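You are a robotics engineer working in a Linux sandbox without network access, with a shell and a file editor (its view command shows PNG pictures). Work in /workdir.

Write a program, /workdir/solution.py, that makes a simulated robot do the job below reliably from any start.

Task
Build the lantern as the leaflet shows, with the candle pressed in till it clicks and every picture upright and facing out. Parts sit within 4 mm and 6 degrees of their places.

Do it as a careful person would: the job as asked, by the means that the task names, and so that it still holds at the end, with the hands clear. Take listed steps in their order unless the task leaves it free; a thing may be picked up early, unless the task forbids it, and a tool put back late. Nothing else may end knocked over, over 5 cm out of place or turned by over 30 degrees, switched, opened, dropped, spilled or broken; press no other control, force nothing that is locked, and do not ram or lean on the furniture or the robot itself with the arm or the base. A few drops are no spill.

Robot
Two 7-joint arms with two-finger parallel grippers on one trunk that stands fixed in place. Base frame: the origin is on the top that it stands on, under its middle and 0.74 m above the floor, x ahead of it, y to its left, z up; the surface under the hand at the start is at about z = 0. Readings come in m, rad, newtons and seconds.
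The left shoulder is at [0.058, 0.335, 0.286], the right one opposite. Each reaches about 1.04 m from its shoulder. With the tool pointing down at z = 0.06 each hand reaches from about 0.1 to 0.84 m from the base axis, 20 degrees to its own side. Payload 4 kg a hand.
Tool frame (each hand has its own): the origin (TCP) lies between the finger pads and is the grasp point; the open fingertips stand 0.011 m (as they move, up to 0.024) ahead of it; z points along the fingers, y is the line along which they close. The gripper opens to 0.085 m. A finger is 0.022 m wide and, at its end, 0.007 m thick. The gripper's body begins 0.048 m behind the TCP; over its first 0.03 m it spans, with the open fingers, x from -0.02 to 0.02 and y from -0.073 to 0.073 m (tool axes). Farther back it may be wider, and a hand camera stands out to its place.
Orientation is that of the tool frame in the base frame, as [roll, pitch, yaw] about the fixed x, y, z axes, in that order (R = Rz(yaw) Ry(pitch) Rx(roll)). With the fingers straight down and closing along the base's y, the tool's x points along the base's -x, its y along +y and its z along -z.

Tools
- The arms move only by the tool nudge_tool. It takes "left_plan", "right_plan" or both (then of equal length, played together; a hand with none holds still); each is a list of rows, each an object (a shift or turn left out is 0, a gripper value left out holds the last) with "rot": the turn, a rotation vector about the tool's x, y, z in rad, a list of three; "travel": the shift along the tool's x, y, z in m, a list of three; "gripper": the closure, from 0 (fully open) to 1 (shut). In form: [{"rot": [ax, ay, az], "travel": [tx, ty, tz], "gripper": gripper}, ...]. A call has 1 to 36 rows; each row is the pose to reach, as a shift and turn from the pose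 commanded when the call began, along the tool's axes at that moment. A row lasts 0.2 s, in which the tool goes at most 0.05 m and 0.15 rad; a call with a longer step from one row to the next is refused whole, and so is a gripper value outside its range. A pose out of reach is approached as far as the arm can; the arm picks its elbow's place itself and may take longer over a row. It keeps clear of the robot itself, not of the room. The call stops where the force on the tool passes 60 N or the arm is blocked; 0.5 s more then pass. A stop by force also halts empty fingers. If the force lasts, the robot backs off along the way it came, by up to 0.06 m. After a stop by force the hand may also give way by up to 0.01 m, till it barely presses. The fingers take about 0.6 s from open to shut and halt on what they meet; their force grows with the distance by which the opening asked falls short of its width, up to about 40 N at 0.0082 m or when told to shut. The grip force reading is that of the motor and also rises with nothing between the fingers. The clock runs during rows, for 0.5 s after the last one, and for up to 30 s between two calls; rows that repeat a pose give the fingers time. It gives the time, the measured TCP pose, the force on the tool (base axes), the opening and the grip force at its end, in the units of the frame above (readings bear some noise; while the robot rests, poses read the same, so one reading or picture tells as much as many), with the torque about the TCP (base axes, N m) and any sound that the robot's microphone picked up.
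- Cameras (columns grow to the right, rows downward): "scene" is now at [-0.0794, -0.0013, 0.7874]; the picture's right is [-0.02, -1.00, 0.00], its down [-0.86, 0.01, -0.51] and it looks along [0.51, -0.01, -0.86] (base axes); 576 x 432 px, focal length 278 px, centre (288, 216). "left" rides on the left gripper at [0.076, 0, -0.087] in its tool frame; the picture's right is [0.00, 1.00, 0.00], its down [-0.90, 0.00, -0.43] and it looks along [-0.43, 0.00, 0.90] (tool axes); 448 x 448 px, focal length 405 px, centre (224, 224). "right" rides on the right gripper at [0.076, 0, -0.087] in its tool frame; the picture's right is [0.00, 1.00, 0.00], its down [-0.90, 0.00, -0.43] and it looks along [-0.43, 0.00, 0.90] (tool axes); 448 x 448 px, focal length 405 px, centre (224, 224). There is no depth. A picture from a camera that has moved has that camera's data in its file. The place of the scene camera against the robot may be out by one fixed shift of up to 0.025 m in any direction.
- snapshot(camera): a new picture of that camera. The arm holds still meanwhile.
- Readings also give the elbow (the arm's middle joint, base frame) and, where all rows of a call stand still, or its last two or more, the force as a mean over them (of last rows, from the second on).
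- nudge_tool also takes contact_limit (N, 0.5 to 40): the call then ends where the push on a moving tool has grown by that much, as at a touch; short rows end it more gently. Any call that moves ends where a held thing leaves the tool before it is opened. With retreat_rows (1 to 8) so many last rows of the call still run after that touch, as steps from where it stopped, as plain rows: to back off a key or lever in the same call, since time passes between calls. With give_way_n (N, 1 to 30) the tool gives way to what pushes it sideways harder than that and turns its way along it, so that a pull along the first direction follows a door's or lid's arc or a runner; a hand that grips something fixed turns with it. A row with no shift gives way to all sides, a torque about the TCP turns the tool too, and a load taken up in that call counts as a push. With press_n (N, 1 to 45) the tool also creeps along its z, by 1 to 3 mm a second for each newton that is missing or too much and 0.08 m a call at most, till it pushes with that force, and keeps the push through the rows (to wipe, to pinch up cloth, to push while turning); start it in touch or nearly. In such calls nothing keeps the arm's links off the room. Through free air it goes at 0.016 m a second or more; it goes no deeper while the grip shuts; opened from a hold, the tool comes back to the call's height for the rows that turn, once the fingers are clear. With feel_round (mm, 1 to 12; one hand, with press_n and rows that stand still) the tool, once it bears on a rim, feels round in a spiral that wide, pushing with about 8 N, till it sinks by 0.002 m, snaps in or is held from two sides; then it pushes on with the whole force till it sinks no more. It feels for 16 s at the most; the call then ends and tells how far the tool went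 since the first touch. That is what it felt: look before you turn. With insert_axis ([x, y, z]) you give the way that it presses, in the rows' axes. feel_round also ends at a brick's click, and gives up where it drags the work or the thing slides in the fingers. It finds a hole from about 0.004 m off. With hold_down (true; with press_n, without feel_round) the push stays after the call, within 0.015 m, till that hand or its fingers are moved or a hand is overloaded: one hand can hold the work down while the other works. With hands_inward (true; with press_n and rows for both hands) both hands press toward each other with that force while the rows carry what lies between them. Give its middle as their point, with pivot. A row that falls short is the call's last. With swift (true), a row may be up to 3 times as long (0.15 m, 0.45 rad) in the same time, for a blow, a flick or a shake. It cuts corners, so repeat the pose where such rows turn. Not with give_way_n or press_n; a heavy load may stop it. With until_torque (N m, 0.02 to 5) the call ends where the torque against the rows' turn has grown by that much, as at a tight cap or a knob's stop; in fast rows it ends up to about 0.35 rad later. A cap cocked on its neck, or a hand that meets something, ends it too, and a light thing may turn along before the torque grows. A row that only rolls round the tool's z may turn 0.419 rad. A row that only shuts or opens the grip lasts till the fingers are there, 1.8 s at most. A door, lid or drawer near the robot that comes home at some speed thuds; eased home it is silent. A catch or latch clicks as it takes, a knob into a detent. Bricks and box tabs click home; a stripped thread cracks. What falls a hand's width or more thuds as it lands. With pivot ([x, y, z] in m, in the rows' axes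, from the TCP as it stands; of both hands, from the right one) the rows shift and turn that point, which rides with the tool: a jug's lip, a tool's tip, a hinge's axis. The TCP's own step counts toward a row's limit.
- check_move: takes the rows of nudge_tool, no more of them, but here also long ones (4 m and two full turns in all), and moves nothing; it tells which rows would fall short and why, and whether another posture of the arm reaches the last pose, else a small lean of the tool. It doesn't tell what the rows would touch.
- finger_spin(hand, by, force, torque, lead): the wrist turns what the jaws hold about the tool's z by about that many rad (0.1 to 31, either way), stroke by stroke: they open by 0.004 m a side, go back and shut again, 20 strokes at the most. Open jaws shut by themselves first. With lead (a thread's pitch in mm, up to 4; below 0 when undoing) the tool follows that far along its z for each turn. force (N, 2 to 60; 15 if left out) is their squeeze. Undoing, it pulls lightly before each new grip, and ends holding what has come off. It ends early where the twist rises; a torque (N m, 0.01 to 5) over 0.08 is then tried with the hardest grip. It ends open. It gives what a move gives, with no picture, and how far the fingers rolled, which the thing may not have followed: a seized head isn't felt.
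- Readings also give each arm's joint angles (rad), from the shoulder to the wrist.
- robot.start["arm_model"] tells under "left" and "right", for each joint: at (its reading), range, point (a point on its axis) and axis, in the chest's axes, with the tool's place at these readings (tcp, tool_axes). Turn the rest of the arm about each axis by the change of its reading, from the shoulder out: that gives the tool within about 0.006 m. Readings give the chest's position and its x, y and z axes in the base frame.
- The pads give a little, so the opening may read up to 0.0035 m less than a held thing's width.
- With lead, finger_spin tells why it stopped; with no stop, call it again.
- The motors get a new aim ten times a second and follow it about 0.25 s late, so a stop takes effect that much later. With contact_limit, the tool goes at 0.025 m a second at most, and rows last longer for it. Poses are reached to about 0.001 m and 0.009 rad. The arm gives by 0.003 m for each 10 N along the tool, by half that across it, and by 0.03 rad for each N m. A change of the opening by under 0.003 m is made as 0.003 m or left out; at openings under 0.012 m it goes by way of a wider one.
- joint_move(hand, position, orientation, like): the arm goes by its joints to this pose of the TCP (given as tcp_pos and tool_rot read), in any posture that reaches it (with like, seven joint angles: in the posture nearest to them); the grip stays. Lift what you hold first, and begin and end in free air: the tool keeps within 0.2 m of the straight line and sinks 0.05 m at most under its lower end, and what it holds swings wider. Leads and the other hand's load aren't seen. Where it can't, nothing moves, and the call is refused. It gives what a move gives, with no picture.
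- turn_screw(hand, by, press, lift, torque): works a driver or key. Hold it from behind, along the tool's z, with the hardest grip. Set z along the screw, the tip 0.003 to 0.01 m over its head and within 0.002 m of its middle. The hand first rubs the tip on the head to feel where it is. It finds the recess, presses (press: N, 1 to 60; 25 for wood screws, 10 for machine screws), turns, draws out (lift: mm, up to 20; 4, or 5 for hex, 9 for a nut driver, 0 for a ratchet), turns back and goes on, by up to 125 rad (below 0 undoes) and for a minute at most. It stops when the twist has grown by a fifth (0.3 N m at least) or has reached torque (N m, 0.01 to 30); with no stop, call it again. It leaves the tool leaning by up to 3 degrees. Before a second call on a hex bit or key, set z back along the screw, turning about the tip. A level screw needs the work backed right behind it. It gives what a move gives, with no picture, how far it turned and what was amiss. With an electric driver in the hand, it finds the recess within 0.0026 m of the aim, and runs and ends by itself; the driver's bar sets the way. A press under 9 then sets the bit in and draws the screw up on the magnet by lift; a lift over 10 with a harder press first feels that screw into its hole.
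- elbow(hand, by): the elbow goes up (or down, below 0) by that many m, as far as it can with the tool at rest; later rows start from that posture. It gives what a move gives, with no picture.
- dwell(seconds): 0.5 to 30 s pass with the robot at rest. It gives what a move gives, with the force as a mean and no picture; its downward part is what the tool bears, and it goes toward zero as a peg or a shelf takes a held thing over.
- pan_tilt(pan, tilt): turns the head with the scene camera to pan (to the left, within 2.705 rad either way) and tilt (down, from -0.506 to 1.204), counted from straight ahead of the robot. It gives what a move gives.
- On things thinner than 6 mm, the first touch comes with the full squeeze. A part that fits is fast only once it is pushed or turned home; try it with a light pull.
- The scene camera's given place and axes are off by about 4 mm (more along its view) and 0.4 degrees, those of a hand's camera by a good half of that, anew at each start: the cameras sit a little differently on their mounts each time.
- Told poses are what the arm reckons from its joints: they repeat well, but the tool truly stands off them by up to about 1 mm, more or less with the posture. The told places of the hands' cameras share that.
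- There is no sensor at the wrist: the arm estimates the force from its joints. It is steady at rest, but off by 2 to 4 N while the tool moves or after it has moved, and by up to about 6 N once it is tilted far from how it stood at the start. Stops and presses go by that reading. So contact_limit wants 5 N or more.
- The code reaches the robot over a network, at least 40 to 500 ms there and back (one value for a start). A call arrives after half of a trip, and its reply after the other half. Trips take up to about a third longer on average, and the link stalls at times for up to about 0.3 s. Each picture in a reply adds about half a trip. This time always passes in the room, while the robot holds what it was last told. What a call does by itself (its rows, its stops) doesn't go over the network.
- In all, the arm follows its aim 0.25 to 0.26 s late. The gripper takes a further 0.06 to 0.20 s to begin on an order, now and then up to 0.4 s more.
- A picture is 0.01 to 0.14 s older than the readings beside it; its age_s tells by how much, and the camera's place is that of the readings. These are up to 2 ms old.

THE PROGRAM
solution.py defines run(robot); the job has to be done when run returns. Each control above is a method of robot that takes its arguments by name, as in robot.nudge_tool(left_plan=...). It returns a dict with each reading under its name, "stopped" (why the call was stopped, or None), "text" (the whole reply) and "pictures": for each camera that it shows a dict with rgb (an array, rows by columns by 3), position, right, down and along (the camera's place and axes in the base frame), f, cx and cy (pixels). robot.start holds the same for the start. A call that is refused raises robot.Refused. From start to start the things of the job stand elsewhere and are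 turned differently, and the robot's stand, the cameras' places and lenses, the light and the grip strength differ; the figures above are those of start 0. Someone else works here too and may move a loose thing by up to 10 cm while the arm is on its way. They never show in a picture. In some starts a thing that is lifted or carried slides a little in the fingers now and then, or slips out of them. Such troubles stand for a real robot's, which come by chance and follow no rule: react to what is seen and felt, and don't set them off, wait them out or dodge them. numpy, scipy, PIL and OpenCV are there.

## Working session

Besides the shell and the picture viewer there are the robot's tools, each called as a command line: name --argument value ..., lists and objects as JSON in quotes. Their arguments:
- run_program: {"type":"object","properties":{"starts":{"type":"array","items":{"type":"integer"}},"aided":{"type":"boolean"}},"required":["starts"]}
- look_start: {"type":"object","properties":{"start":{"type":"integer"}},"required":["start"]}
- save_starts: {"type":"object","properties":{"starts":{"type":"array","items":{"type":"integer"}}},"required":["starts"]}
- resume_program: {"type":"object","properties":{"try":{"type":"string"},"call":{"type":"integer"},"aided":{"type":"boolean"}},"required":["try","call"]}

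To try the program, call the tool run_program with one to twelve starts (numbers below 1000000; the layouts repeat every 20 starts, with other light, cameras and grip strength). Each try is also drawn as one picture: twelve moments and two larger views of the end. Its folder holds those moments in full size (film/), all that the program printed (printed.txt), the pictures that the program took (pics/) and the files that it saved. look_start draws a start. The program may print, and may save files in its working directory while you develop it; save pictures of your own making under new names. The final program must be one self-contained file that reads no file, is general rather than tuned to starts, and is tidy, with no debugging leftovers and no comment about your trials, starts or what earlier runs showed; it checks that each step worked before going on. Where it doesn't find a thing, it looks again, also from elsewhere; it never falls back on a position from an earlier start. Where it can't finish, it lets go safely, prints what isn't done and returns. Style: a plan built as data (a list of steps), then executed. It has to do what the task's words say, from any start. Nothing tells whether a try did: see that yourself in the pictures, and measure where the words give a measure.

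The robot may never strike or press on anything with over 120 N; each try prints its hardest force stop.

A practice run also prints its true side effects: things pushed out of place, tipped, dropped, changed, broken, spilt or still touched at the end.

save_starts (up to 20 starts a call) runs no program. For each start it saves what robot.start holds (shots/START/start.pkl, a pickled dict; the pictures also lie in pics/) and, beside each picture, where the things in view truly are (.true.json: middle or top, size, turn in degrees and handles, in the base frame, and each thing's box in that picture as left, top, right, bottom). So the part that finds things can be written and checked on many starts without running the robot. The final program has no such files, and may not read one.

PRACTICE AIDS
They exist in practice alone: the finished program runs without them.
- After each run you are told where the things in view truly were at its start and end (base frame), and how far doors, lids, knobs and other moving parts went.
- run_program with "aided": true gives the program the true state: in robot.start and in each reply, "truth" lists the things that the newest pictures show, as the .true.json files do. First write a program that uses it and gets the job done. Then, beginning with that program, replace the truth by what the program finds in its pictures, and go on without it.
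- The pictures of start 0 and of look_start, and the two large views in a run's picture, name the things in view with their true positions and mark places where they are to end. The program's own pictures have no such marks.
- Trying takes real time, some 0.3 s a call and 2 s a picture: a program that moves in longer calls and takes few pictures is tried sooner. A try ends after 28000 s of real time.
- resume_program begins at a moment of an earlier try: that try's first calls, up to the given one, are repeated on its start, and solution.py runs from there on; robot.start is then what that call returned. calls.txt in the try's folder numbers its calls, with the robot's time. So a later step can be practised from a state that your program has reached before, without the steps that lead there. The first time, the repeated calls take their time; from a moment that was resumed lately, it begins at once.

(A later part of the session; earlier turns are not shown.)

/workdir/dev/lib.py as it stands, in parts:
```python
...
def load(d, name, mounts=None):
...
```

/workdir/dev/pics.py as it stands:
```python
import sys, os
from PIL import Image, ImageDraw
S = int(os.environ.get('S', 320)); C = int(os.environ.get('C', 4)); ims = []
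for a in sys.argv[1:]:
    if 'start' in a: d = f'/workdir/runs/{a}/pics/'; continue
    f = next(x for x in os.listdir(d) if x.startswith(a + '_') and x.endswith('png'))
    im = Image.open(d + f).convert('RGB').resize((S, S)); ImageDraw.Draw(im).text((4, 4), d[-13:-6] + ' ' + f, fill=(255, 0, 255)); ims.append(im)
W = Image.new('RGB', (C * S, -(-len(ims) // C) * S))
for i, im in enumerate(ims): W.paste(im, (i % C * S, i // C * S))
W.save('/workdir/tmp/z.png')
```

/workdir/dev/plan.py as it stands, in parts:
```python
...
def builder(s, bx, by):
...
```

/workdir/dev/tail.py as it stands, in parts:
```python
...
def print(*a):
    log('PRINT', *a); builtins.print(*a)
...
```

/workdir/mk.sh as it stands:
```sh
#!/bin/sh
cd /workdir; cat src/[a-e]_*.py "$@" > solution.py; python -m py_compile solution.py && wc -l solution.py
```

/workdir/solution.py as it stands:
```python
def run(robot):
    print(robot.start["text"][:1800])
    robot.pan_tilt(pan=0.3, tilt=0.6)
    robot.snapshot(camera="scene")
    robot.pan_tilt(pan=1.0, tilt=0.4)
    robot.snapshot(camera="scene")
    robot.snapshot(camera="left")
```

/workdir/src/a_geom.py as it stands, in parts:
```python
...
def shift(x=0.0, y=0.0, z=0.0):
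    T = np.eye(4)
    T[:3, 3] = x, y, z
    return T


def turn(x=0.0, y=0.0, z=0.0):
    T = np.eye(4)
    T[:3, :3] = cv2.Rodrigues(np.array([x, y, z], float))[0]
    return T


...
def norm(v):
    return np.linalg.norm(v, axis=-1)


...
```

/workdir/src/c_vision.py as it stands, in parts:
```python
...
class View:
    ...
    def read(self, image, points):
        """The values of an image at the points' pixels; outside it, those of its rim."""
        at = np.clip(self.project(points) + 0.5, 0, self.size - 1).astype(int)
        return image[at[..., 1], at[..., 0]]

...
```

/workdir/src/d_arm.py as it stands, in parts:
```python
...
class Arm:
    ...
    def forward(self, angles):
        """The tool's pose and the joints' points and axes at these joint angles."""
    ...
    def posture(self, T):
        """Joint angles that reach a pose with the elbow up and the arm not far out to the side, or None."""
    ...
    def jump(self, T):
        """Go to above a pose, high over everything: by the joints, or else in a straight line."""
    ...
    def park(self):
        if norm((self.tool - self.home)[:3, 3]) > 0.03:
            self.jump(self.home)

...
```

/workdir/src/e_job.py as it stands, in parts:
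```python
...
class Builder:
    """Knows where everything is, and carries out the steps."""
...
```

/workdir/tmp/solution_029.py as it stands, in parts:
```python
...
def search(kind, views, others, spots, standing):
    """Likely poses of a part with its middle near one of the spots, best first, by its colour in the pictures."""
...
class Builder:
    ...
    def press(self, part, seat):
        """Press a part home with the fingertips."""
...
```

View /workdir/tmp/z.png

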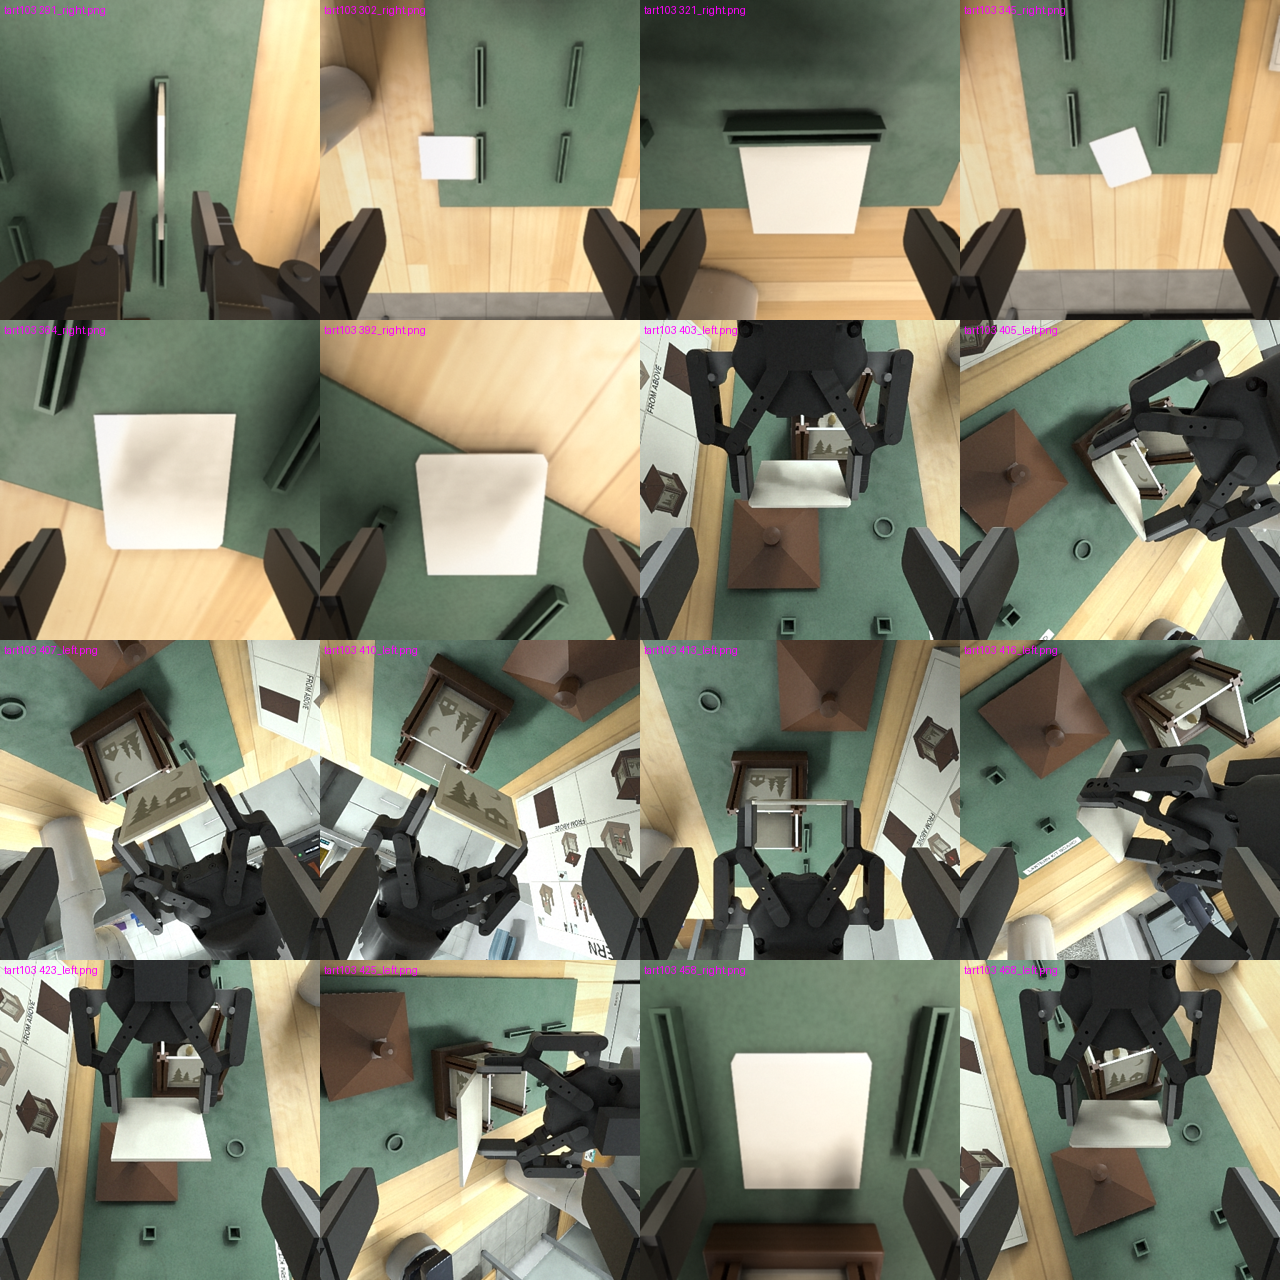

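resume_program --try "029_start103" --call 381

```text
start 103: the program ran to its end; ended at 975 s after 5 calls; force stops 0; side effects: lantern panel2 is still touched; picture: runs/030_start103/film.png
truly, at the start (base frame, m): grooved post middle [0.275, 0.125, 0.062], turned -90.0 degrees; grooved post middle [0.275, 0.2, 0.062], turned -90.0 degrees; grooved post middle [0.395, 0.125, 0.062], turned -90.0 degrees; grooved post middle [0.395, 0.2, 0.062], turned -90.0 degrees; picture panel middle [0.267, -0.3, 0.052], turned -90.0 degrees; picture panel middle [0.267, -0.425, 0.052], turned -90.0 degrees; picture panel middle [0.397, -0.3, 0.052], turned -90.0 degrees; picture panel middle [0.397, -0.425, 0.052], turned -90.0 degrees; lantern roof middle [0.415, 0.02, 0.042], turned -90.0 degrees; electric candle middle [0.26, 0.0, 0.035], turned -90.0 degrees; lantern leaflet middle [0.638, -0.144, 0.133], turned -90.0 degrees; lantern base middle [0.335, -0.14, 0.025], turned -90.0 degrees; lantern kit board middle [0.345, -0.14, 0.013], turned -90.0 degrees
truly, at the end (base frame, m): grooved post middle [0.377, -0.182, 0.07], turned 90.0 degrees; grooved post middle [0.377, -0.098, 0.07], turned 180.0 degrees; grooved post middle [0.293, -0.182, 0.07], turned -90.0 degrees; grooved post middle [0.293, -0.098, 0.07], turned -180.0 degrees; picture panel middle [0.335, -0.098, 0.078], turned 180.0 degrees; picture panel middle [0.38, 0.03, 0.222], turned -180.0 degrees; picture panel middle [0.377, -0.139, 0.078], turned 90.0 degrees; picture panel middle [0.335, -0.182, 0.078], turned 0.0 degrees; lantern roof middle [0.415, 0.02, 0.042], turned -90.0 degrees; lantern base middle [0.335, -0.14, 0.025], turned -90.0 degrees; lantern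 kit board middle [0.345, -0.14, 0.013], turned -90.0 degrees; lantern leaflet middle [0.638, -0.144, 0.133], turned -90.0 degrees
time_s: 970.0
left_tcp_pos: [0.4064, 0.1227, 0.3238]
left_tool_rot: [2.379, 0.169, 0.161]
left_wrist_force: [1.2, -0.8, 0.6]
left_ft_torque: [0.02, 0.23, 0.14]
left_grip_width: 0.0851
left_grasp_force: 0.2
left_joint angles: [0.066, 0.18, 0.115, 1.909, -0.85, 1.257, 0.182]
left_elbow: [0.136, 0.3299, 0.6998]
right_tcp_pos: [0.3801, 0.0003, 0.22]
right_tool_rot: [-3.14, 0.77, -1.567]
right_wrist_force: [0.2, -0.3, 0.2]
right_ft_torque: [-0.05, 0.32, 0.17]
right_grip_width: 0.0744
right_grasp_force: 17.5
right_joint angles: [0.297, 0.337, -0.056, 2.108, -1.15, 0.777, -1.019]
right_elbow: [0.194, -0.295, 0.683]
left joints allow a turn about the tool's z of: [2.967, -3.316]
the left forearm leant on something, up to 44 N
chest position: [-0.0001, -0.0, 0.2858]
chest axes: [[1.0, 0.0001, 0.0], [-0.0001, 1.0, 0.0], [0.0, 0.0, 1.0]]
head pan, tilt: [0.002, 1.051]
hardest press of base, trunk or arm so far: 66 N
stops so far: 5
stopped in row 4 (left hand): the arm was blocked (forearm on something outside); the commanded pose is now the measured one
```

```bash
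cd /workdir; ls runs/030_start103/pics | tail -12; python - <<'E'
from PIL import Image
import glob
fs=sorted(glob.glob('/workdir/runs/030_start103/pics/*scene.png'))[-4:]
print(fs)
W=Image.new('RGB',(1152,864))
for i,f in enumerate(fs): W.paste(Image.open(f),(i%2*576,i//2*432))
W.save('/workdir/tmp/z.png')
E
```

```text
430_scene.json
430_scene.png
432_scene.json
432_scene.png
433_left.json
433_left.png
['/workdir/runs/030_start103/pics/430_scene.png', '/workdir/runs/030_start103/pics/432_scene.png']
```

View /workdir/tmp/z.png

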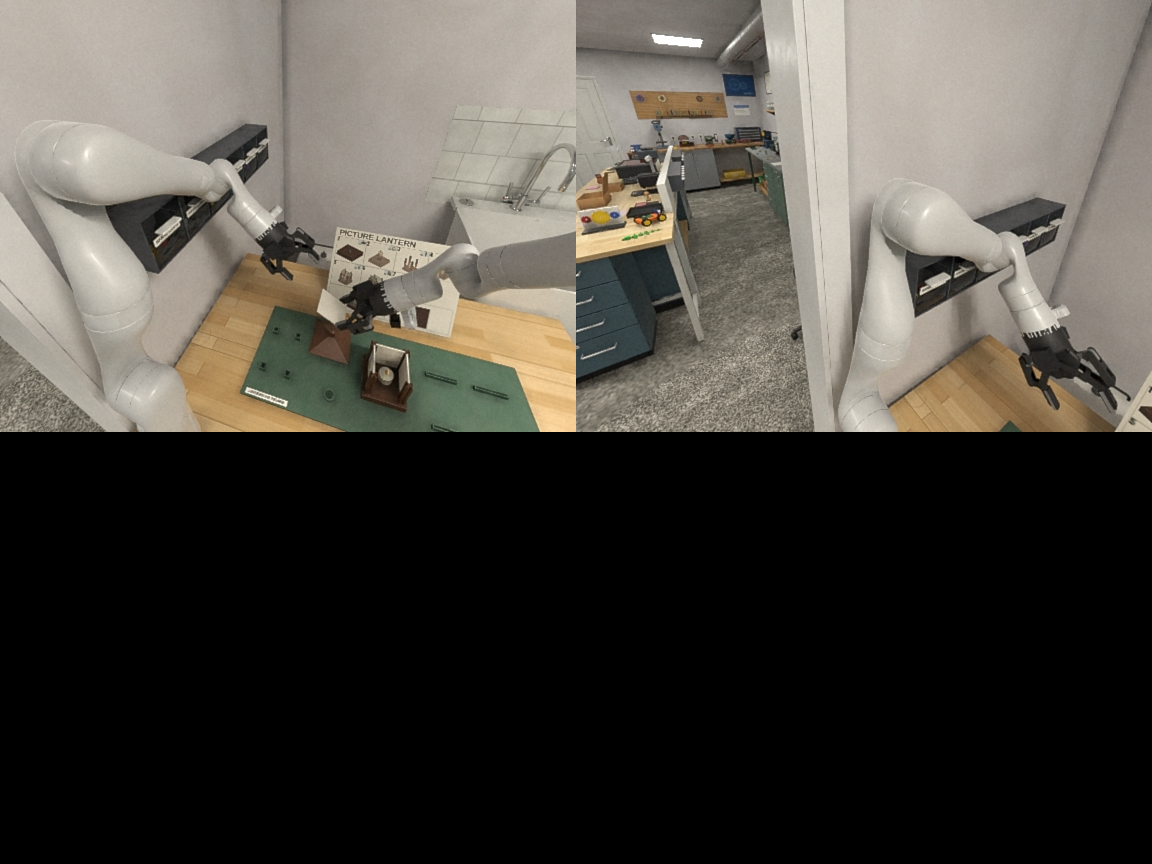

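```bash
cd /workdir; cp tmp/solution_029.py solution.py; python - <<'E'
import glob,pickle,re,os
for d in sorted(glob.glob('/workdir/runs/0*')):
    fs=sorted(glob.glob(d+'/v_*.pkl'))
    if not fs: continue
    last=None; out=[]
    for f in fs:
        try: t=pickle.load(open(f,'rb'))['text']
        except Exception as e: continue
        m=re.search(r'hardest press.*?(\d+) N',t)
        v=m.group(1) if m else '-'
        if v!=last: out.append(f"{os.path.basename(f)[2:5]}:{v}"); last=v
    print(os.path.basename(d),len(fs),' '.join(out))
E
```

```text
002_start0 23 bas:-
003_start0 27 cal:-
004_start0 43 don:-
005_start0 4 pus:-
006_start1 90 0ca:-
006_start2 90 0ca:-
006_start3 1 sce:-
006_start4 90 0ca:-
007_start10 90 0ca:-
007_start11 90 0ca:-
007_start12 90 0ca:-
007_start13 90 0ca:-
007_start14 90 0ca:-
007_start19 90 0ca:-
007_start3 90 0ca:-
007_start5 90 0ca:-
007_start6 90 0ca:-
007_start7 90 0ca:-
007_start8 90 0ca:-
007_start9 90 0ca:-
008_start0 78 001:-
009_start1 77 001:-
009_start11 127 001:-
009_start14 80 001:-
009_start3 72 001:-
009_start5 127 001:-
009_start6 81 001:-
015_start0 69 001:-
015_start11 46 001:-
015_start14 98 001:-
015_start19 69 001:-
015_start5 89 001:-
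015_start6 70 001:-
016_start1 260 001:-
016_start2 154 001:-
016_start3 466 001:-
016_start5 111 001:-
018_start21 109 001:-
018_start22 74 001:-
018_start23 86 001:-
018_start26 120 001:-
019_start27 111 001:-
019_start28 136 001:-
019_start29 119 001:-
019_start30 127 001:-
019_start31 134 001:-
019_start32 98 001:-
024_start27 38 001:-
025_start27 12 001:-
026_start31 39 001:-
027_start35 125 001:-
027_start37 138 001:-
027_start39 99 001:-
027_start40 125 001:-
027_start41 90 001:-
027_start42 187 001:-
028_start43 108 001:-
028_start44 111 001:-
028_start45 97 001:-
028_start46 94 001:-
028_start47 86 001:-
```

```bash
cd /workdir; python - <<'E'
import glob,pickle
f=sorted(glob.glob('/workdir/runs/027_start42/v_*.pkl'))[-1]
r=pickle.load(open(f,'rb')); print(r['text'][:1500]); print(r.keys())
E
grep -l "forearm\|upper arm\|elbow on\|something outside" runs/*/log.txt runs/*/printed.txt 2>/dev/null; grep -h "something outside" runs/*/log.txt | cut -c1-170 | head -30; cat dev/resume.py | head -60; cat dev/mkstate.py
```

```text
taken
dict_keys(['stopped', 'text', 'taken', 'truth', 'pictures', 'tool', 'opening', 'mount', 'why', 'things'])
runs/016_start2/log.txt
runs/019_start30/log.txt
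runs/002_start0/printed.txt
runs/029_start103/printed.txt
runs/030_start103/printed.txt
 302.6     nudge_tool stopped in row 5 (left hand): the arm was blocked (forearm on something outside); the commanded pose is now th []
1245.2     joint_move stopped (left hand): the arm was blocked (forearm on something outside); the commanded pose is now the measure []
1247.0     joint_move stopped (left hand): the arm was blocked (forearm on something outside); the commanded pose is now the measure []
1249.9     joint_move stopped (left hand): the arm was blocked (forearm on something outside); the commanded pose is now the measure []
1253.0     joint_move stopped (left hand): the arm was blocked (forearm on something outside); the commanded pose is now the measure []

def restore(robot):
    robot.start.update(STATE['start']); A = np.array
    b = Builder(robot); _S['b'] = b; _S['link'] = b.link
    for arm in b.arms: arm.mount = A(STATE['mounts'][arm.name])
    b.board = Thing(BOARD, A(STATE['board'])); b.base = Thing(BASE, A(STATE['base']), 'brown')
    b.fixtures = [Thing(KINDS[k].holder, A(T)) for k, T in STATE['fix']]
    b.built = [Thing(KINDS[k].shape, A(T), KINDS[k].colour) for k, T in STATE['built']]
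    b.loose = [Part(KINDS[k].shape, A(T), KINDS[k].colour, KINDS[k]) for k, T in STATE['loose']]
    k, T = STATE['lost']; part = Part(KINDS[k].shape, A(T), KINDS[k].colour, KINDS[k], lost=True); b.loose.append(part)
    step = next(s for s in PLAN if s.kind == k and not any(norm((t.pose - b.base.pose @ s.seat)[:3, 3]) < 0.005 for t in b.built))
    b.clear_hands()
    return b, part, step
def _run(robot):
    b, part, step = restore(robot)
    try: b.persist(step.name, lambda: b.place(part, step)); print('DONE', step.name)
    except Stuck as e: print(e)
ATTEMPTS = 5
# python dev/mkstate.py RUN VIEW KIND -> dev/state.py : the builder's knowledge at that view, one part of KIND lost
exec(open('/workdir/dev/situ.py').read().split("if __name__ == '__main__':\n  for run")[0])
run, n, kind = sys.argv[1:4]
b, L = situation(run, n); s = int(run.split('start')[1]) % 20
start = pickle.load(open(f'/workdir/shots/{s}/start.pkl', 'rb'))
mounts = {m[0]: b.P(m[1], m[2]).tolist() for m in re.findall(r'calib (\w+) \[(.*?)\] r\[(.*?)\]', L)}
a, c = re.findall(r'found \w+ ' + n + r' \S+ \[(.*?)\] r\[(.*?)\]', L)[0]
nm = lambda t: next(k for k, x in KINDS.items() if x.shape is t.shape or x.holder is t.shape)
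S = dict(start={k: start[k] for k in ('arm_model', 'chest position', 'chest axes')}, mounts=mounts, board=b.board.pose.tolist(), base=b.base.pose.tolist(),
         fix=[(nm(t), t.pose.tolist()) for t in b.fixtures], built=[(nm(t), t.pose.tolist()) for t in b.built], loose=[(nm(t), t.pose.tolist()) for t in b.loose], lost=(kind, b.P(a, c).tolist()))
open('/workdir/dev/state.py', 'w').write('\nSTATE = ' + repr(S).replace('array', 'np.array') + '\n')
print(len(b.built), len(b.loose))
```

```bash
cd /workdir; grep -n -B3 -A3 "forearm" runs/002_start0/printed.txt | cut -c1-220 | head -40; grep -h "hardest press\|leant" runs/*/printed.txt | sort | uniq -c; grep -B6 -A2 "something outside" runs/016_start2/log.txt runs/019_start30/log.txt | cut -c1-200; python - <<'E'
import pickle
for s in range(20):
    st=pickle.load(open(f'/workdir/shots/{s}/start.pkl','rb'))
    import json
    t=json.load(open(f'/workdir/shots/{s}/pics/000_scene.true.json'))
    t=t if isinstance(t,list) else t.get('things',t)
    b=[o for o in t if 'board' in o['name']]
    print(s, b[0].get('centre') if b else None, st['left_tcp_pos'], st['left_elbow'], st['head pan, tilt'])
E
```

```text
      1 hardest press of base, trunk or arm so far: 66 N
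      1 the left forearm leant on something, up to 44 N
runs/016_start2/log.txt- 146.8 DROP candle row 0 at [235.3  53.8  91.7] 0.0
runs/016_start2/log.txt- 146.8 PRINT candle: the candle slipped out of the left hand.
runs/016_start2/log.txt- 158.9    base 020 [0.83] [-0.1 -0.3] -0.0008 | true-est [-0.6 -0.1  0. ] tilt 0 yaw -90.0
runs/016_start2/log.txt- 178.4 found candle 023 0.83 [203.6  92.   26.9] r[ 0.571 -1.484  0.577] up [-0.74 -0.67  0.01] x [0.01 0.01 1.  ] True | true-est [-0.3  0.5 -0.2] tilt 90 yaw -48.0 39
runs/016_start2/log.txt- 203.4 take candle left 024 [0.74, 0.74] head 0.74 lean 0.01  w 0.0376 44.7 [203.4  92.   27.3] r[ 0.572 -1.488  0.575] | true-est [-0.1  0.4 -0.4] tilt 90 yaw -48.0
runs/016_start2/log.txt- 286.6 PRINT candle: the hands could not pass the candle over.
runs/016_start2/log.txt: 302.6     nudge_tool stopped in row 5 (left hand): the arm was blocked (forearm on something outside); the commanded pose is now th []
runs/016_start2/log.txt- 303.8     nudge_tool None ['heard: thud']
runs/016_start2/log.txt- 306.2 PUT BACK
--
runs/019_start30/log.txt-1193.5    polish 119 3 0.79 [ 0.6 -0.2 -0. ] r[-0.002  0.001 -0.012]
runs/019_start30/log.txt-1193.5    polish 119 3 0.79 [-0. -0. -0.] r[0. 0. 0.]
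runs/019_start30/log.txt-1193.5    motif [0.   0.01 0.   0.01]
runs/019_start30/log.txt-1193.5 found panel 119 0.81 [ 264.7 -399.8   23. ] r[-1.221  1.201  1.221] up [-0.02  1.    0.  ] x [-0.  0. -1.] False | true-est [ 1.  -0.2  1. ] tilt 90 yaw 1.0 55
runs/019_start30/log.txt-1193.5 choose right pass cost 2.63 [-14.3   0.   36.2] r[0.    1.071 0.   ] w 0.075 6
runs/019_start30/log.txt-1231.3 take panel right 120 0.96 head 1.59 lean 0.5 glean 2.07 w 0.0743 40.7 [ 265.2 -399.8   23.3] r[-1.221  1.205  1.222] | true-est [ 0.5 -0.2  0.7] tilt 90 yaw 1.0
runs/019_start30/log.txt:1245.2     joint_move stopped (left hand): the arm was blocked (forearm on something outside); the commanded pose is now the measure []
runs/019_start30/log.txt:1247.0     joint_move stopped (left hand): the arm was blocked (forearm on something outside); the commanded pose is now the measure []
runs/019_start30/log.txt:1249.9     joint_move stopped (left hand): the arm was blocked (forearm on something outside); the commanded pose is now the measure []
runs/019_start30/log.txt:1253.0     joint_move stopped (left hand): the arm was blocked (forearm on something outside); the commanded pose is now the measure []
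runs/019_start30/log.txt-1253.0    polish 120 0 0.0 [4. 0. 0.] r[-0.  0.  0.]
runs/019_start30/log.txt-1253.0    motif [0. 0. 0. 0.]
0 [0.345, -0.04, 0.013] [0.4858, 0.244, 0.2717] [0.2198, 0.3861, 0.6711] [-0.016, 1.038]
1 [0.345, 0.01, 0.013] [0.4402, 0.3194, 0.3314] [0.243, 0.0829, 0.5739] [0.049, 1.04]
2 [0.295, -0.04, 0.013] [0.3994, 0.2278, 0.2853] [0.14, 0.373, 0.697] [-0.049, 1.07]
3 [0.345, -0.14, 0.013] [0.5378, 0.077, 0.3314] [0.2861, 0.2661, 0.6348] [-0.199, 1.023]
4 [0.295, -0.04, 0.013] [0.4173, 0.1936, 0.2785] [0.1671, 0.354, 0.6921] [-0.04, 1.065]
5 [0.295, -0.04, 0.013] [0.4256, 0.174, 0.3492] [0.1661, 0.3479, 0.693] [-0.072, 1.14]
6 [0.345, -0.09, 0.013] [0.4323, 0.1585, 0.2852] [0.1951, 0.345, 0.6842] [-0.093, 0.983]
7 [0.345, -0.09, 0.013] [0.4356, 0.1468, 0.3292] [0.1767, 0.3191, 0.6899] [-0.286, 1.19]
8 [0.295, -0.04, 0.013] [0.424, 0.1775, 0.3051] [0.1679, 0.3421, 0.6921] [-0.134, 1.15]
9 [0.295, -0.04, 0.013] [0.4196, 0.1883, 0.3161] [0.158, 0.348, 0.6949] [-0.155, 1.171]
10 [0.345, -0.09, 0.013] [0.4382, 0.1389, 0.2687] [0.21, 0.3309, 0.6791] [-0.3, 0.904]
11 [0.295, -0.04, 0.013] [0.4998, 0.2137, 0.2631] [0.248, 0.3808, 0.659] [-0.005, 1.077]
12 [0.345, -0.09, 0.013] [0.4267, 0.1712, 0.3489] [0.1619, 0.337, 0.6941] [-0.016, 1.157]
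13 [0.295, -0.04, 0.013] [0.4182, 0.1911, 0.2662] [0.1781, 0.3583, 0.6889] [-0.117, 1.1]
14 [0.345, -0.09, 0.013] [0.4397, 0.1349, 0.2787] [0.213, 0.334, 0.678] [0.052, 0.857]
15 [0.295, -0.04, 0.013] [0.4054, 0.2168, 0.2988] [0.178, 0.422, 0.6788] [0.012, 1.072]
16 [0.295, -0.04, 0.013] [0.3999, 0.2284, 0.2942] [0.173, 0.433, 0.678] [-0.133, 1.129]
17 [0.295, -0.04, 0.013] [0.4806, 0.254, 0.3146] [0.2041, 0.394, 0.676] [-0.127, 1.201]
18 [0.295, -0.04, 0.013] [0.3866, 0.2491, 0.3113] [0.1032, 0.356, 0.7042] [-0.236, 1.197]
19 [0.295, -0.04, 0.013] [0.3918, 0.2403, 0.2905] [0.1481, 0.042, 0.58] [-0.028, 1.082]
```

```bash
cd /workdir; python - <<'E'
from PIL import Image, ImageDraw
W=Image.new('RGB',(5*320,4*240))
for s in range(20):
    im=Image.open(f'/workdir/shots/{s}/pics/000_scene.png').convert('RGB').resize((320,240)); ImageDraw.Draw(im).text((4,4),str(s),fill=(255,0,255))
    W.paste(im,(s%5*320,s//5*240))
W.save('/workdir/tmp/z.png')
E
```

```text
(no output)
```

View /workdir/tmp/z.png

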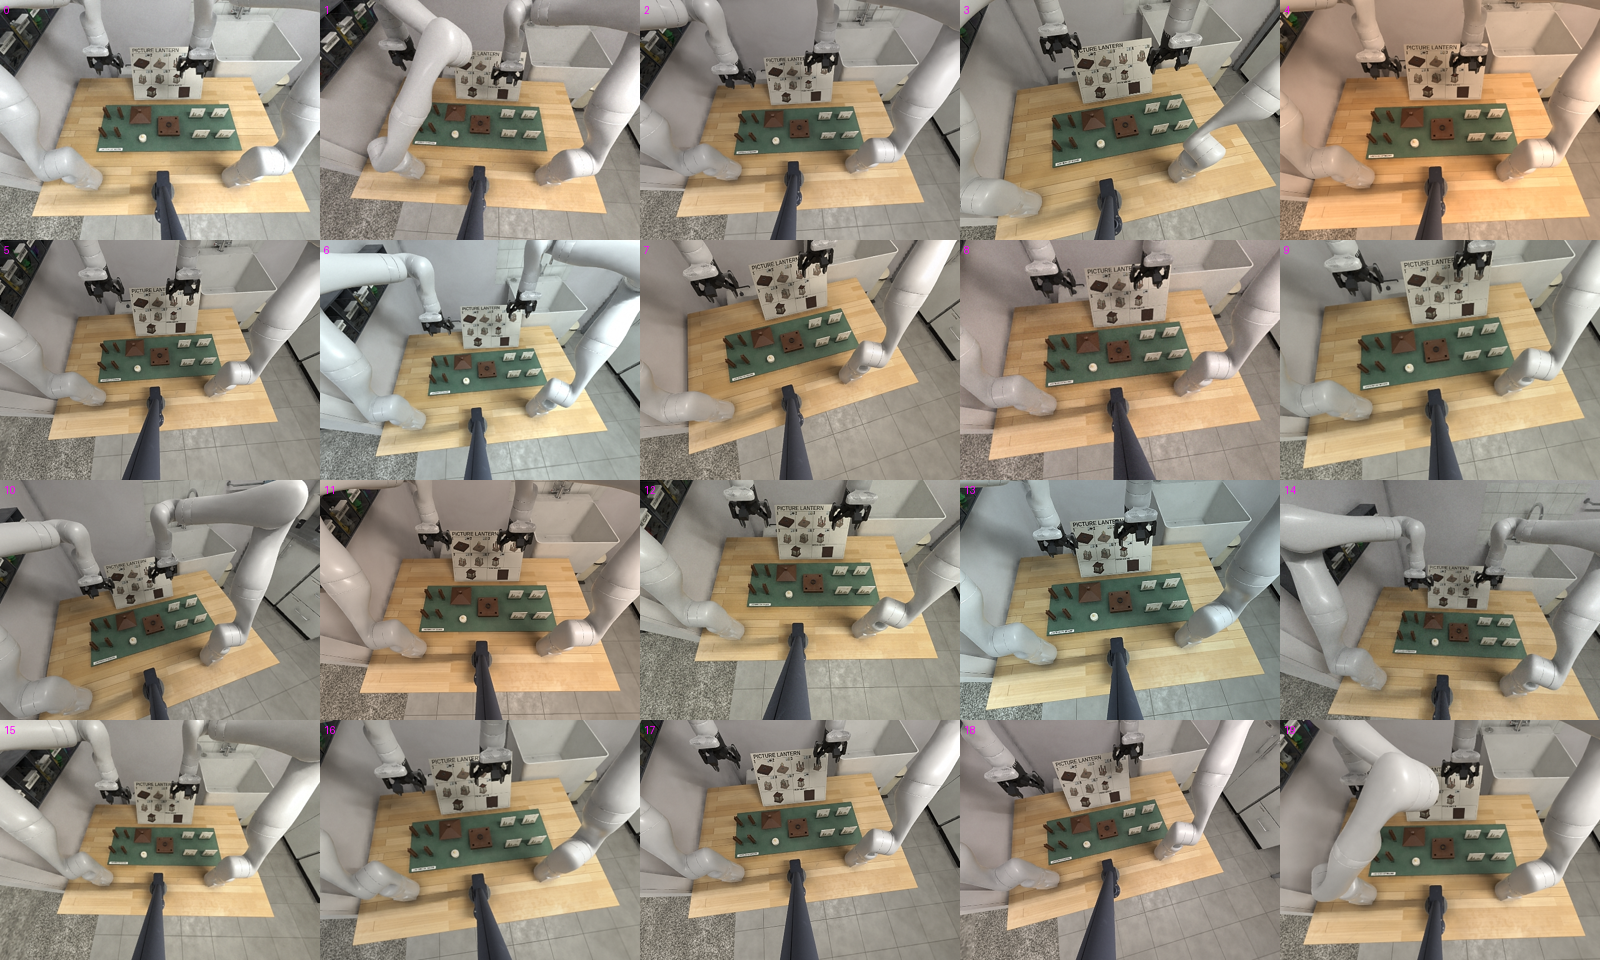

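```bash
cd /workdir; cat > dev/probe_shelf.py <<'E'

def run(robot):
    import pickle
    b = Builder(robot); right, left = b.arms; out = []
    for arm in b.arms: arm.park()
    print([l for l in b.link.readings['text'].splitlines() if 'hardest' in l or 'leant' in l])
    left.jump(shift(0.33, 0.10, 0.26) @ turn(z=PI / 2) @ DOWN)
    for pos, yaw in (((0.25, -0.22, 0.50), 0.0), ((0.55, -0.22, 0.50), 0.6), ((0.45, -0.25, 0.65), 0.4)):
        T = shift(*pos) @ turn(z=yaw) @ turn(x=-PI / 2) @ turn(z=PI)
        try:
            r = robot.joint_move(hand='right', position=list(pos), orientation=Rotation.from_matrix(T[:3, :3]).as_euler('xyz').tolist())
            print(r['stopped'], r['right_tcp_pos'])
        except robot.Refused as e: print(e); continue
        out.append(robot.snapshot(camera='right')['pictures']['right'])
    robot.pan_tilt(pan=0.7, tilt=0.5)
    out.append(robot.snapshot(camera='scene')['pictures']['scene'])
    pickle.dump(out, open('shelf.pkl', 'wb'))
E
./mk.sh dev/probe_shelf.py
```

```text
1608 solution.py
```

run_program --starts '[3]'

```text
start 3: the program ran to its end; ended at 31 s after 9 calls; force stops 0; side effects: none; picture: runs/031_start3/film.png
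truly, at the start (base frame, m): grooved post middle [0.275, 0.125, 0.062], turned -90.0 degrees; grooved post middle [0.275, 0.2, 0.062], turned -90.0 degrees; grooved post middle [0.395, 0.125, 0.062], turned -90.0 degrees; grooved post middle [0.395, 0.2, 0.062], turned -90.0 degrees; picture panel middle [0.266, -0.3, 0.052], turned -90.0 degrees; picture panel middle [0.266, -0.425, 0.052], turned -90.0 degrees; picture panel middle [0.396, -0.3, 0.052], turned -90.0 degrees; picture panel middle [0.396, -0.425, 0.052], turned -90.0 degrees; lantern roof middle [0.415, 0.02, 0.042], turned -90.0 degrees; electric candle middle [0.26, 0.0, 0.035], turned -90.0 degrees; lantern leaflet middle [0.638, -0.144, 0.133], turned -90.0 degrees; lantern base middle [0.335, -0.14, 0.025], turned -90.0 degrees; lantern kit board middle [0.345, -0.14, 0.013], turned -90.0 degrees
truly, at the end (base frame, m): grooved post middle [0.275, 0.2, 0.062], turned -90.0 degrees; grooved post middle [0.395, 0.125, 0.062], turned -90.0 degrees; grooved post middle [0.395, 0.2, 0.062], turned -90.0 degrees; lantern roof middle [0.415, 0.02, 0.042], turned -90.0 degrees; lantern kit board middle [0.345, -0.14, 0.013], turned -90.0 degrees; lantern leaflet middle [0.638, -0.144, 0.133], turned -90.0 degrees
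[]
None [0.2498, -0.2197, 0.5]
it found no way there; nothing moved
it found no way there; nothing moved
```

```bash
cd /workdir; cp tmp/solution_029.py solution.py; python - <<'E'
import pickle, numpy as np
from PIL import Image
o=pickle.load(open('/workdir/runs/031_start3/shelf.pkl','rb'))
W=Image.new('RGB',(896+1152,896))
W.paste(Image.fromarray(np.uint8(o[0]['rgb'])).resize((896,896)),(0,0)); W.paste(Image.fromarray(np.uint8(o[1]['rgb'])).resize((1152,864)),(896,0))
W.save('/workdir/tmp/z.png')
for p in o: print({k:np.round(v,3) for k,v in p.items() if k in('position','along','right','f')})
E
```

```text
{'position': array([ 0.173, -0.306,  0.5  ]), 'right': array([-0.001,  0.003,  1.   ]), 'along': array([ 0.432,  0.902, -0.002]), 'f': np.float64(405.4)}
{'position': array([-0.073,  0.074,  0.841]), 'right': array([ 0.645, -0.764,  0.   ]), 'along': array([ 0.671,  0.567, -0.479]), 'f': np.float64(299.1)}
```

View /workdir/tmp/z.png

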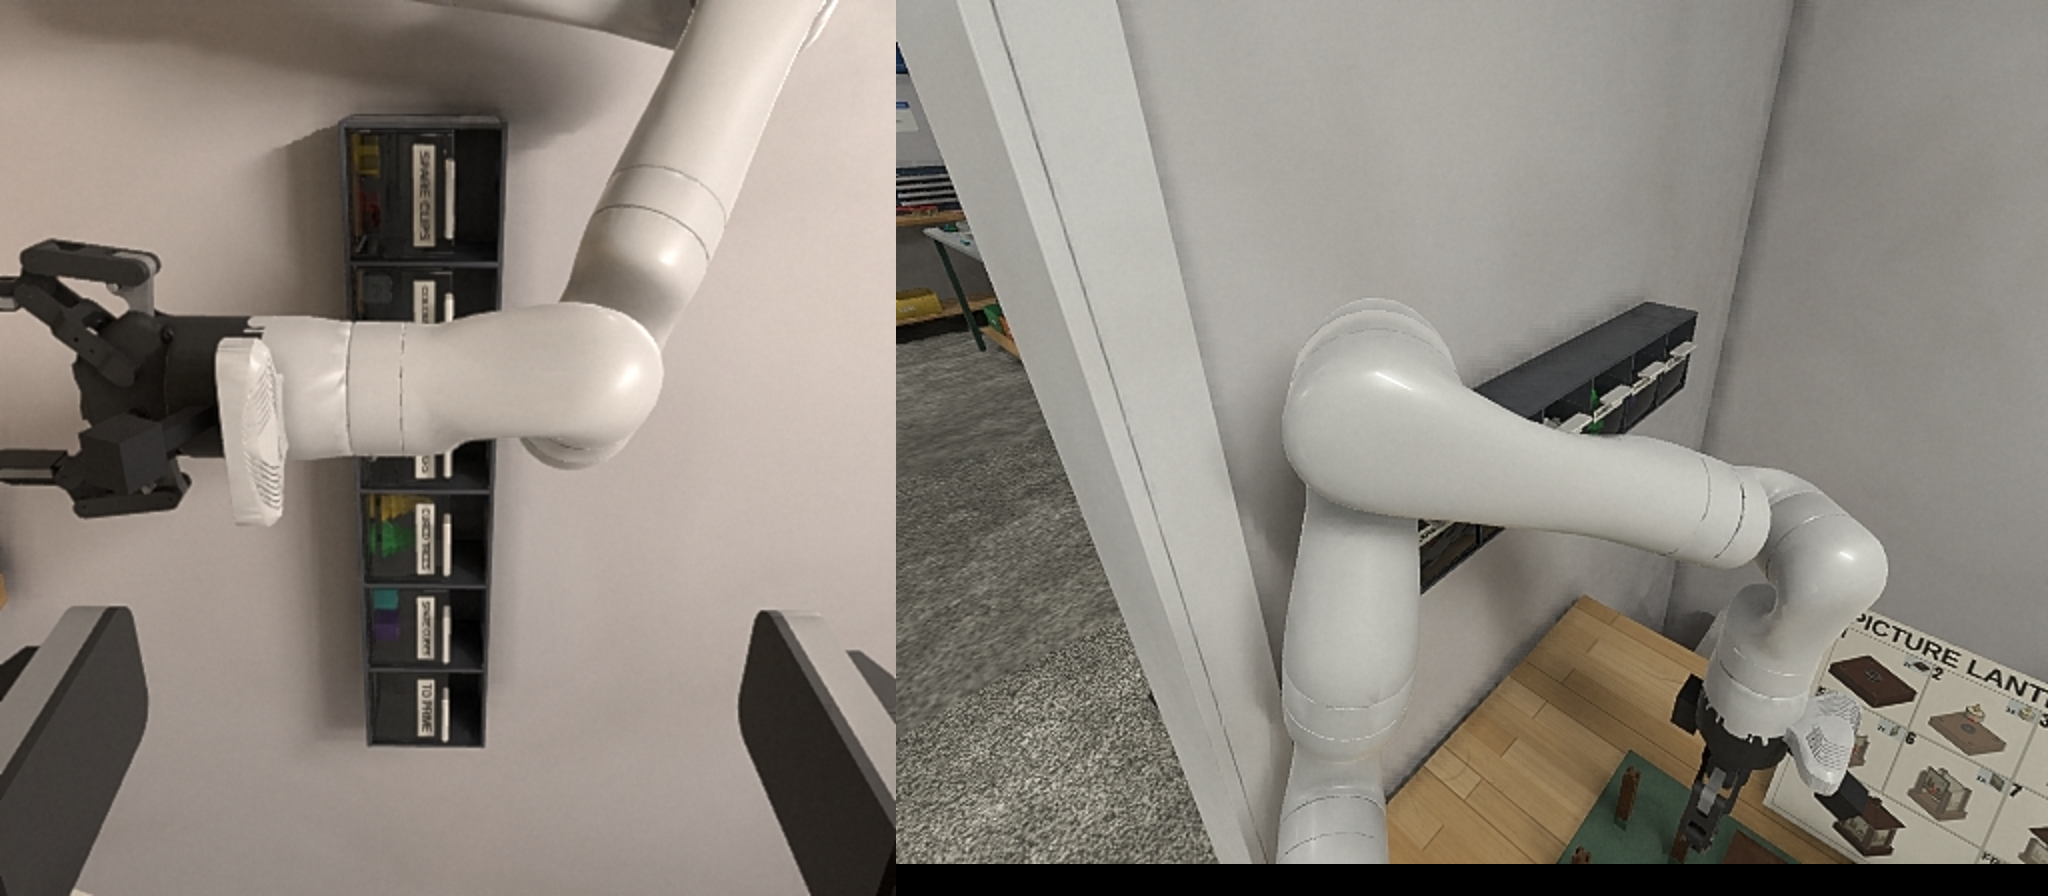

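```bash
cd /workdir; cat > tmp/tri.py <<'E'
exec(open('/workdir/dev/plan.py').read().split("if __name__")[0])
o=pickle.load(open('/workdir/runs/031_start3/shelf.pkl','rb'))
def ray(p,u,v):
    d=np.array(p['along'])+np.array(p['right'])*(u-p['cx'])/p['f']+np.array(p['down'])*(v-p['cy'])/p['f']; return np.array(p['position']),d/norm(d)
def tri(*rs):
    A=sum(np.eye(3)-np.outer(d,d) for c,d in rs); b=sum((np.eye(3)-np.outer(d,d))@c for c,d in rs); x=np.linalg.solve(A,b); return x,[norm(np.cross(x-c,d)) for c,d in rs]
def plane(r,i,val): c,d=r; return c+d*(val-c[i])/d[i]
P,e=tri(ray(o[0],487/2,746/2),ray(o[1],(1697-896)/2,310/2)); print('far top front',P,e)
for uv in ((508,122),(340,125),(367,746)): print(plane(ray(o[0],uv[0]/2,uv[1]/2),1,P[1]))
print('top back',plane(ray(o[1],(1646-896)/2,302/2),2,P[2]))
print('table',plane(ray(o[1],(1585-896)/2,597/2),2,0),plane(ray(o[1],(1390-896)/2,800/2),2,0))
print('wall foot',plane(ray(o[1],(1690-896)/2,500/2),1,0.5))
b=builder(3,.345,-.14); L=b.arms[1]
T,pts,ax=L.forward(np.array([0.066, 0.18, 0.115, 1.909, -0.85, 1.257, 0.182])); print(T[:3,3]); print(pts)
print(L.forward(L.posture(L.home))[1])
E
python tmp/tri.py
```

```text
far top front [0.912 0.414 0.544] [np.float64(0.0019261328409396776), np.float64(0.0019261328409396177)]
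[0.22  0.414 0.548]
[0.223 0.414 0.409]
[0.914 0.414 0.402]
top back [0.895 0.498 0.544]
table [0.734 0.467 0.   ] [0.222 0.471 0.   ]
wall foot [ 1.383  0.5   -0.134]
[0.407 0.123 0.324]
[[0.06  0.33  0.157]
 [0.06  0.336 0.286]
 [0.098 0.339 0.493]
 [0.136 0.331 0.7  ]
 [0.317 0.335 0.596]
 [0.409 0.34  0.544]
 [0.408 0.223 0.425]]
[[0.06  0.33  0.157]
 [0.061 0.335 0.286]
 [0.076 0.339 0.496]
 [0.089 0.329 0.706]
 [0.281 0.282 0.642]
 [0.38  0.26  0.609]
 [0.38  0.26  0.442]]
```

```bash
cd /workdir; for s in 100 102; do echo $s; sed -n '235,470p' runs/029_start$s/calls.txt | awk '{printf "%s:%d:%s ", $1,$2,substr($4,1,1)}'; echo; ls runs/029_start$s/pics | grep png | sed 's/.png//; s/_right/r/; s/_left/l/' | tr '\n' ' '; echo; done; python dev/pics.py 029_start103 520 525 538 543 545 551 561 567
```

```text
100
235:495:n 236:496:n 237:497:n 238:498:s 239:499:n 240:501:n 241:503:n 242:504:n 243:506:n 244:506:s 245:510:n 246:510:s 247:511:n 248:512:s 249:514:n 250:519:n 251:520:n 252:522:n 253:523:n 254:525:n 255:525:s 256:533:j 257:537:j 258:538:n 259:539:n 260:539:s 261:543:n 262:543:s 263:546:n 264:546:s 265:549:n 266:550:s 267:564:j 268:575:j 269:576:n 270:577:n 271:581:n 272:583:n 273:594:j 274:597:j 275:598:n 276:598:s 277:602:n 278:602:s 279:604:n 280:605:s 281:608:n 282:609:s 283:623:j 284:624:n 285:624:s 286:628:n 287:628:s 288:631:n 289:631:s 290:635:n 291:635:s 292:649:j 293:660:j 294:661:n 295:662:n 296:666:n 297:667:n 298:679:j 299:682:j 300:683:n 301:683:s 302:686:n 303:687:s 304:689:n 305:690:s 306:693:n 307:693:s 308:704:j 309:705:n 310:706:s 311:709:n 312:709:s 313:713:n 314:713:s 315:735:j 316:736:n 317:736:s 318:741:n 319:741:s 320:745:n 321:746:s 322:774:j 323:775:n 324:775:s 325:784:j 326:785:n 327:785:s 328:788:n 329:794:j 330:795:n 331:796:n 332:798:n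 333:798:s 334:799:n 335:802:n 336:803:n 337:804:n 338:807:n 339:814:j 340:815:n 341:819:j 342:821:n 343:822:n 344:822:s 345:825:n 346:825:s 347:828:n 348:829:s 349:831:n 350:832:s 351:836:n 352:844:j 353:845:n 354:845:s 355:853:j 356:854:n 357:854:s 358:866:j 359:871:n 360:878:j 361:880:n 362:886:n 363:887:n 364:889:n 365:890:n 366:891:n 367:895:j 368:902:j 369:903:n 370:903:s 371:907:n 372:907:s 373:910:n 374:910:s 375:929:j 376:931:n 377:931:s 378:935:n 379:935:s 380:939:n 381:939:s 382:957:n 383:960:j 384:961:n 385:962:n 386:963:n 387:964:s 388:965:n 389:967:n 390:969:n 391:970:n 392:974:n 393:985:j 394:986:n 395:990:j 396:991:n 397:992:n 398:992:s 399:996:n 400:996:s 401:999:n 402:999:s 403:1003:n 404:1003:s 405:1019:j 406:1020:n 407:1021:n 408:1023:n 409:1023:s 410:1024:n 411:1027:n 412:1028:n 413:1029:n 414:1031:n 415:1034:j 416:1036:n 417:1036:s 418:1041:n 419:1046:n 420:1047:n 421:1047:s 422:1049:n 423:1060:j 424:1066:j 425:1067:n 426:1067:s 427:1072:n 428:1073:n 429:1073:s 430:1077:n 431:1077:s 432:1093:j 433:1095:n 434:1095:s 435:1100:n 436:1102:n 437:1102:s 438:1104:n 439:1104:s 440:1106:n 441:1111:n 442:1112:n 443:1114:n 444:1115:n 445:1117:n 446:1117:s 447:1119:n 448:1127:j 449:1128:n 450:1129:n 451:1130:n 452:1131:s 453:1132:n 454:1134:n 455:1136:n 456:1138:n 457:1140:n 458:1140:s 459:1144:n 460:1144:s 461:1146:n 462:1146:s 463:1148:n 464:1151:n 465:1152:n 466:1154:n 467:1155:n 468:1156:n 469:1156:s 470:1160:j 
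000l 000r 000_scene 005_scene 009r 013r 019r 021r 024r 026r 032r 035r 037r 042l 045l 048l 050l 056l 058l 061l 067l 074l 076l 078l 086l 093l 100l 102l 104l 112l 119l 126l 129l 131l 139l 146l 152l 155l 157l 164l 171l 177l 180l 182l 189l 197r 203r 207r 209r 216r 223r 229r 231r 233r 241r 247r 254r 256r 258r 265r 272r 279r 281r 283r 290r 296l 298l 300l 302l 314l 316l 318l 320l 323l 325l 328l 330l 341l 343l 345l 347l 351l 353l 355l 358l 360l 363l 366l 370l 376l 387r 389r 392r 394r 398r 401r 415r 417r 419r 423r 425r 427r 433r 445l 447l 449l 451l 456l 464l 469l 474r 477r 479r 483l 486l 488l 495l 501l 507l 509l 511l 519l 
102
235:600:n 236:601:n 237:601:s 238:602:n 239:605:n 240:606:n 241:607:n 242:609:n 243:610:s 244:614:n 245:616:n 246:617:s 247:618:n 248:619:s 249:620:n 250:626:n 251:627:n 252:628:n 253:630:n 254:631:n 255:631:s 256:637:n 257:651:j 258:655:j 259:657:n 260:658:n 261:659:n 262:659:s 263:661:n 264:663:n 265:664:n 266:666:n 267:668:n 268:668:s 269:672:n 270:672:s 271:674:n 272:674:s 273:675:n 274:681:n 275:682:n 276:684:n 277:685:n 278:687:n 279:687:s 280:689:n 281:693:j 282:696:j 283:697:n 284:699:n 285:700:n 286:700:s 287:701:n 288:704:n 289:705:n 290:706:n 291:708:n 292:708:s 293:712:n 294:712:s 295:714:n 296:714:s 297:716:n 298:722:n 299:723:n 300:724:n 301:726:n 302:727:n 303:727:s 304:755:n 305:759:j 306:763:j 307:764:n 308:765:n 309:767:n 310:767:s 311:768:n 312:771:n 313:772:n 314:773:n 315:776:n 316:776:s 317:780:n 318:780:s 319:782:n 320:782:s 321:784:n 322:790:n 323:791:n 324:792:n 325:794:n 326:795:n 327:795:s 328:798:n 329:801:j 330:803:n 331:804:n 332:806:n 333:806:s 334:807:n 335:809:n 336:811:n 337:812:n 338:814:n 339:815:s 340:818:n 341:819:s 342:820:n 343:820:s 344:822:n 345:824:n 346:824:s 347:826:n 348:827:n 349:827:s 350:829:n 351:831:n 352:831:s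 353:832:n 354:833:n 355:834:s 356:835:n 357:837:n 358:837:s 359:839:n 360:840:n 361:840:s 362:841:n 363:843:n 364:844:s 365:845:n 366:846:n 367:846:s 368:848:n 369:850:n 370:850:s 371:852:n 372:853:n 373:853:s 374:854:n 375:856:n 376:857:s 377:858:n 378:862:n 379:866:j 380:868:n 381:874:n 382:875:n 383:876:n 384:878:n 385:879:n 386:887:j 387:889:n 388:890:n 389:890:s 390:894:n 391:895:s 392:899:n 393:899:s 394:919:j 395:920:n 396:920:s 397:924:n 398:924:s 399:929:n 400:929:s 401:942:n 402:954:j 403:956:n 404:957:n 405:958:n 406:958:s 407:961:n 408:964:j 409:965:n 410:966:n 411:966:s 412:971:n 413:971:s 414:975:n 415:976:s 416:995:j 417:996:n 418:997:s 419:1001:n 420:1001:s 421:1006:n 422:1006:s 423:1018:n 424:1028:j 425:1029:n 426:1030:n 427:1031:n 428:1032:s 429:1033:n 430:1035:n 431:1037:n 432:1039:n 433:1041:n 434:1041:s 435:1043:n 436:1044:s 437:1046:n 438:1049:j 439:1055:j 440:1057:n 441:1058:n 442:1058:s 443:1062:n 444:1063:s 445:1065:n 446:1065:s 447:1080:j 448:1081:n 449:1081:s 450:1085:n 451:1085:s 452:1090:n 453:1090:s 454:1105:j 455:1107:n 456:1107:s 457:1111:n 458:1111:s 459:1112:n 460:1113:s 461:1114:n 462:1117:n 463:1118:n 464:1120:n 465:1121:n 466:1122:n 467:1123:s 468:1127:j 
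000l 000r 000_scene 005_scene 009r 011r 017r 021r 027r 030r 032r 035r 040r 043r 045r 050l 053l 055l 058l 063l 065l 068l 074l 081l 083l 085l 093l 099l 101l 103l 106l 111l 118l 120l 122l 130l 137l 143l 147l 149l 156l 163l 170l 172l 174l 181l 188l 194l 201l 203l 205l 209l 211l 213l 220l 231r 233r 235r 237r 243r 251r 256r 258r 265r 271r 278r 281r 283r 290r 298l 304l 307l 309l 316l 323r 330r 332r 334r 341r 349l 355l 357l 359l 367l 373l 379l 381l 383l 386l 389l 392l 395l 398l 402l 405l 408l 411l 414l 417l 431l 433l 435l 438l 440l 442l 449l 454l 456l 458l 462l 464l 466l 472l 478l 480l 487r 489r 491r 494r 496r 498r 502l 504l 506l 513l 
```

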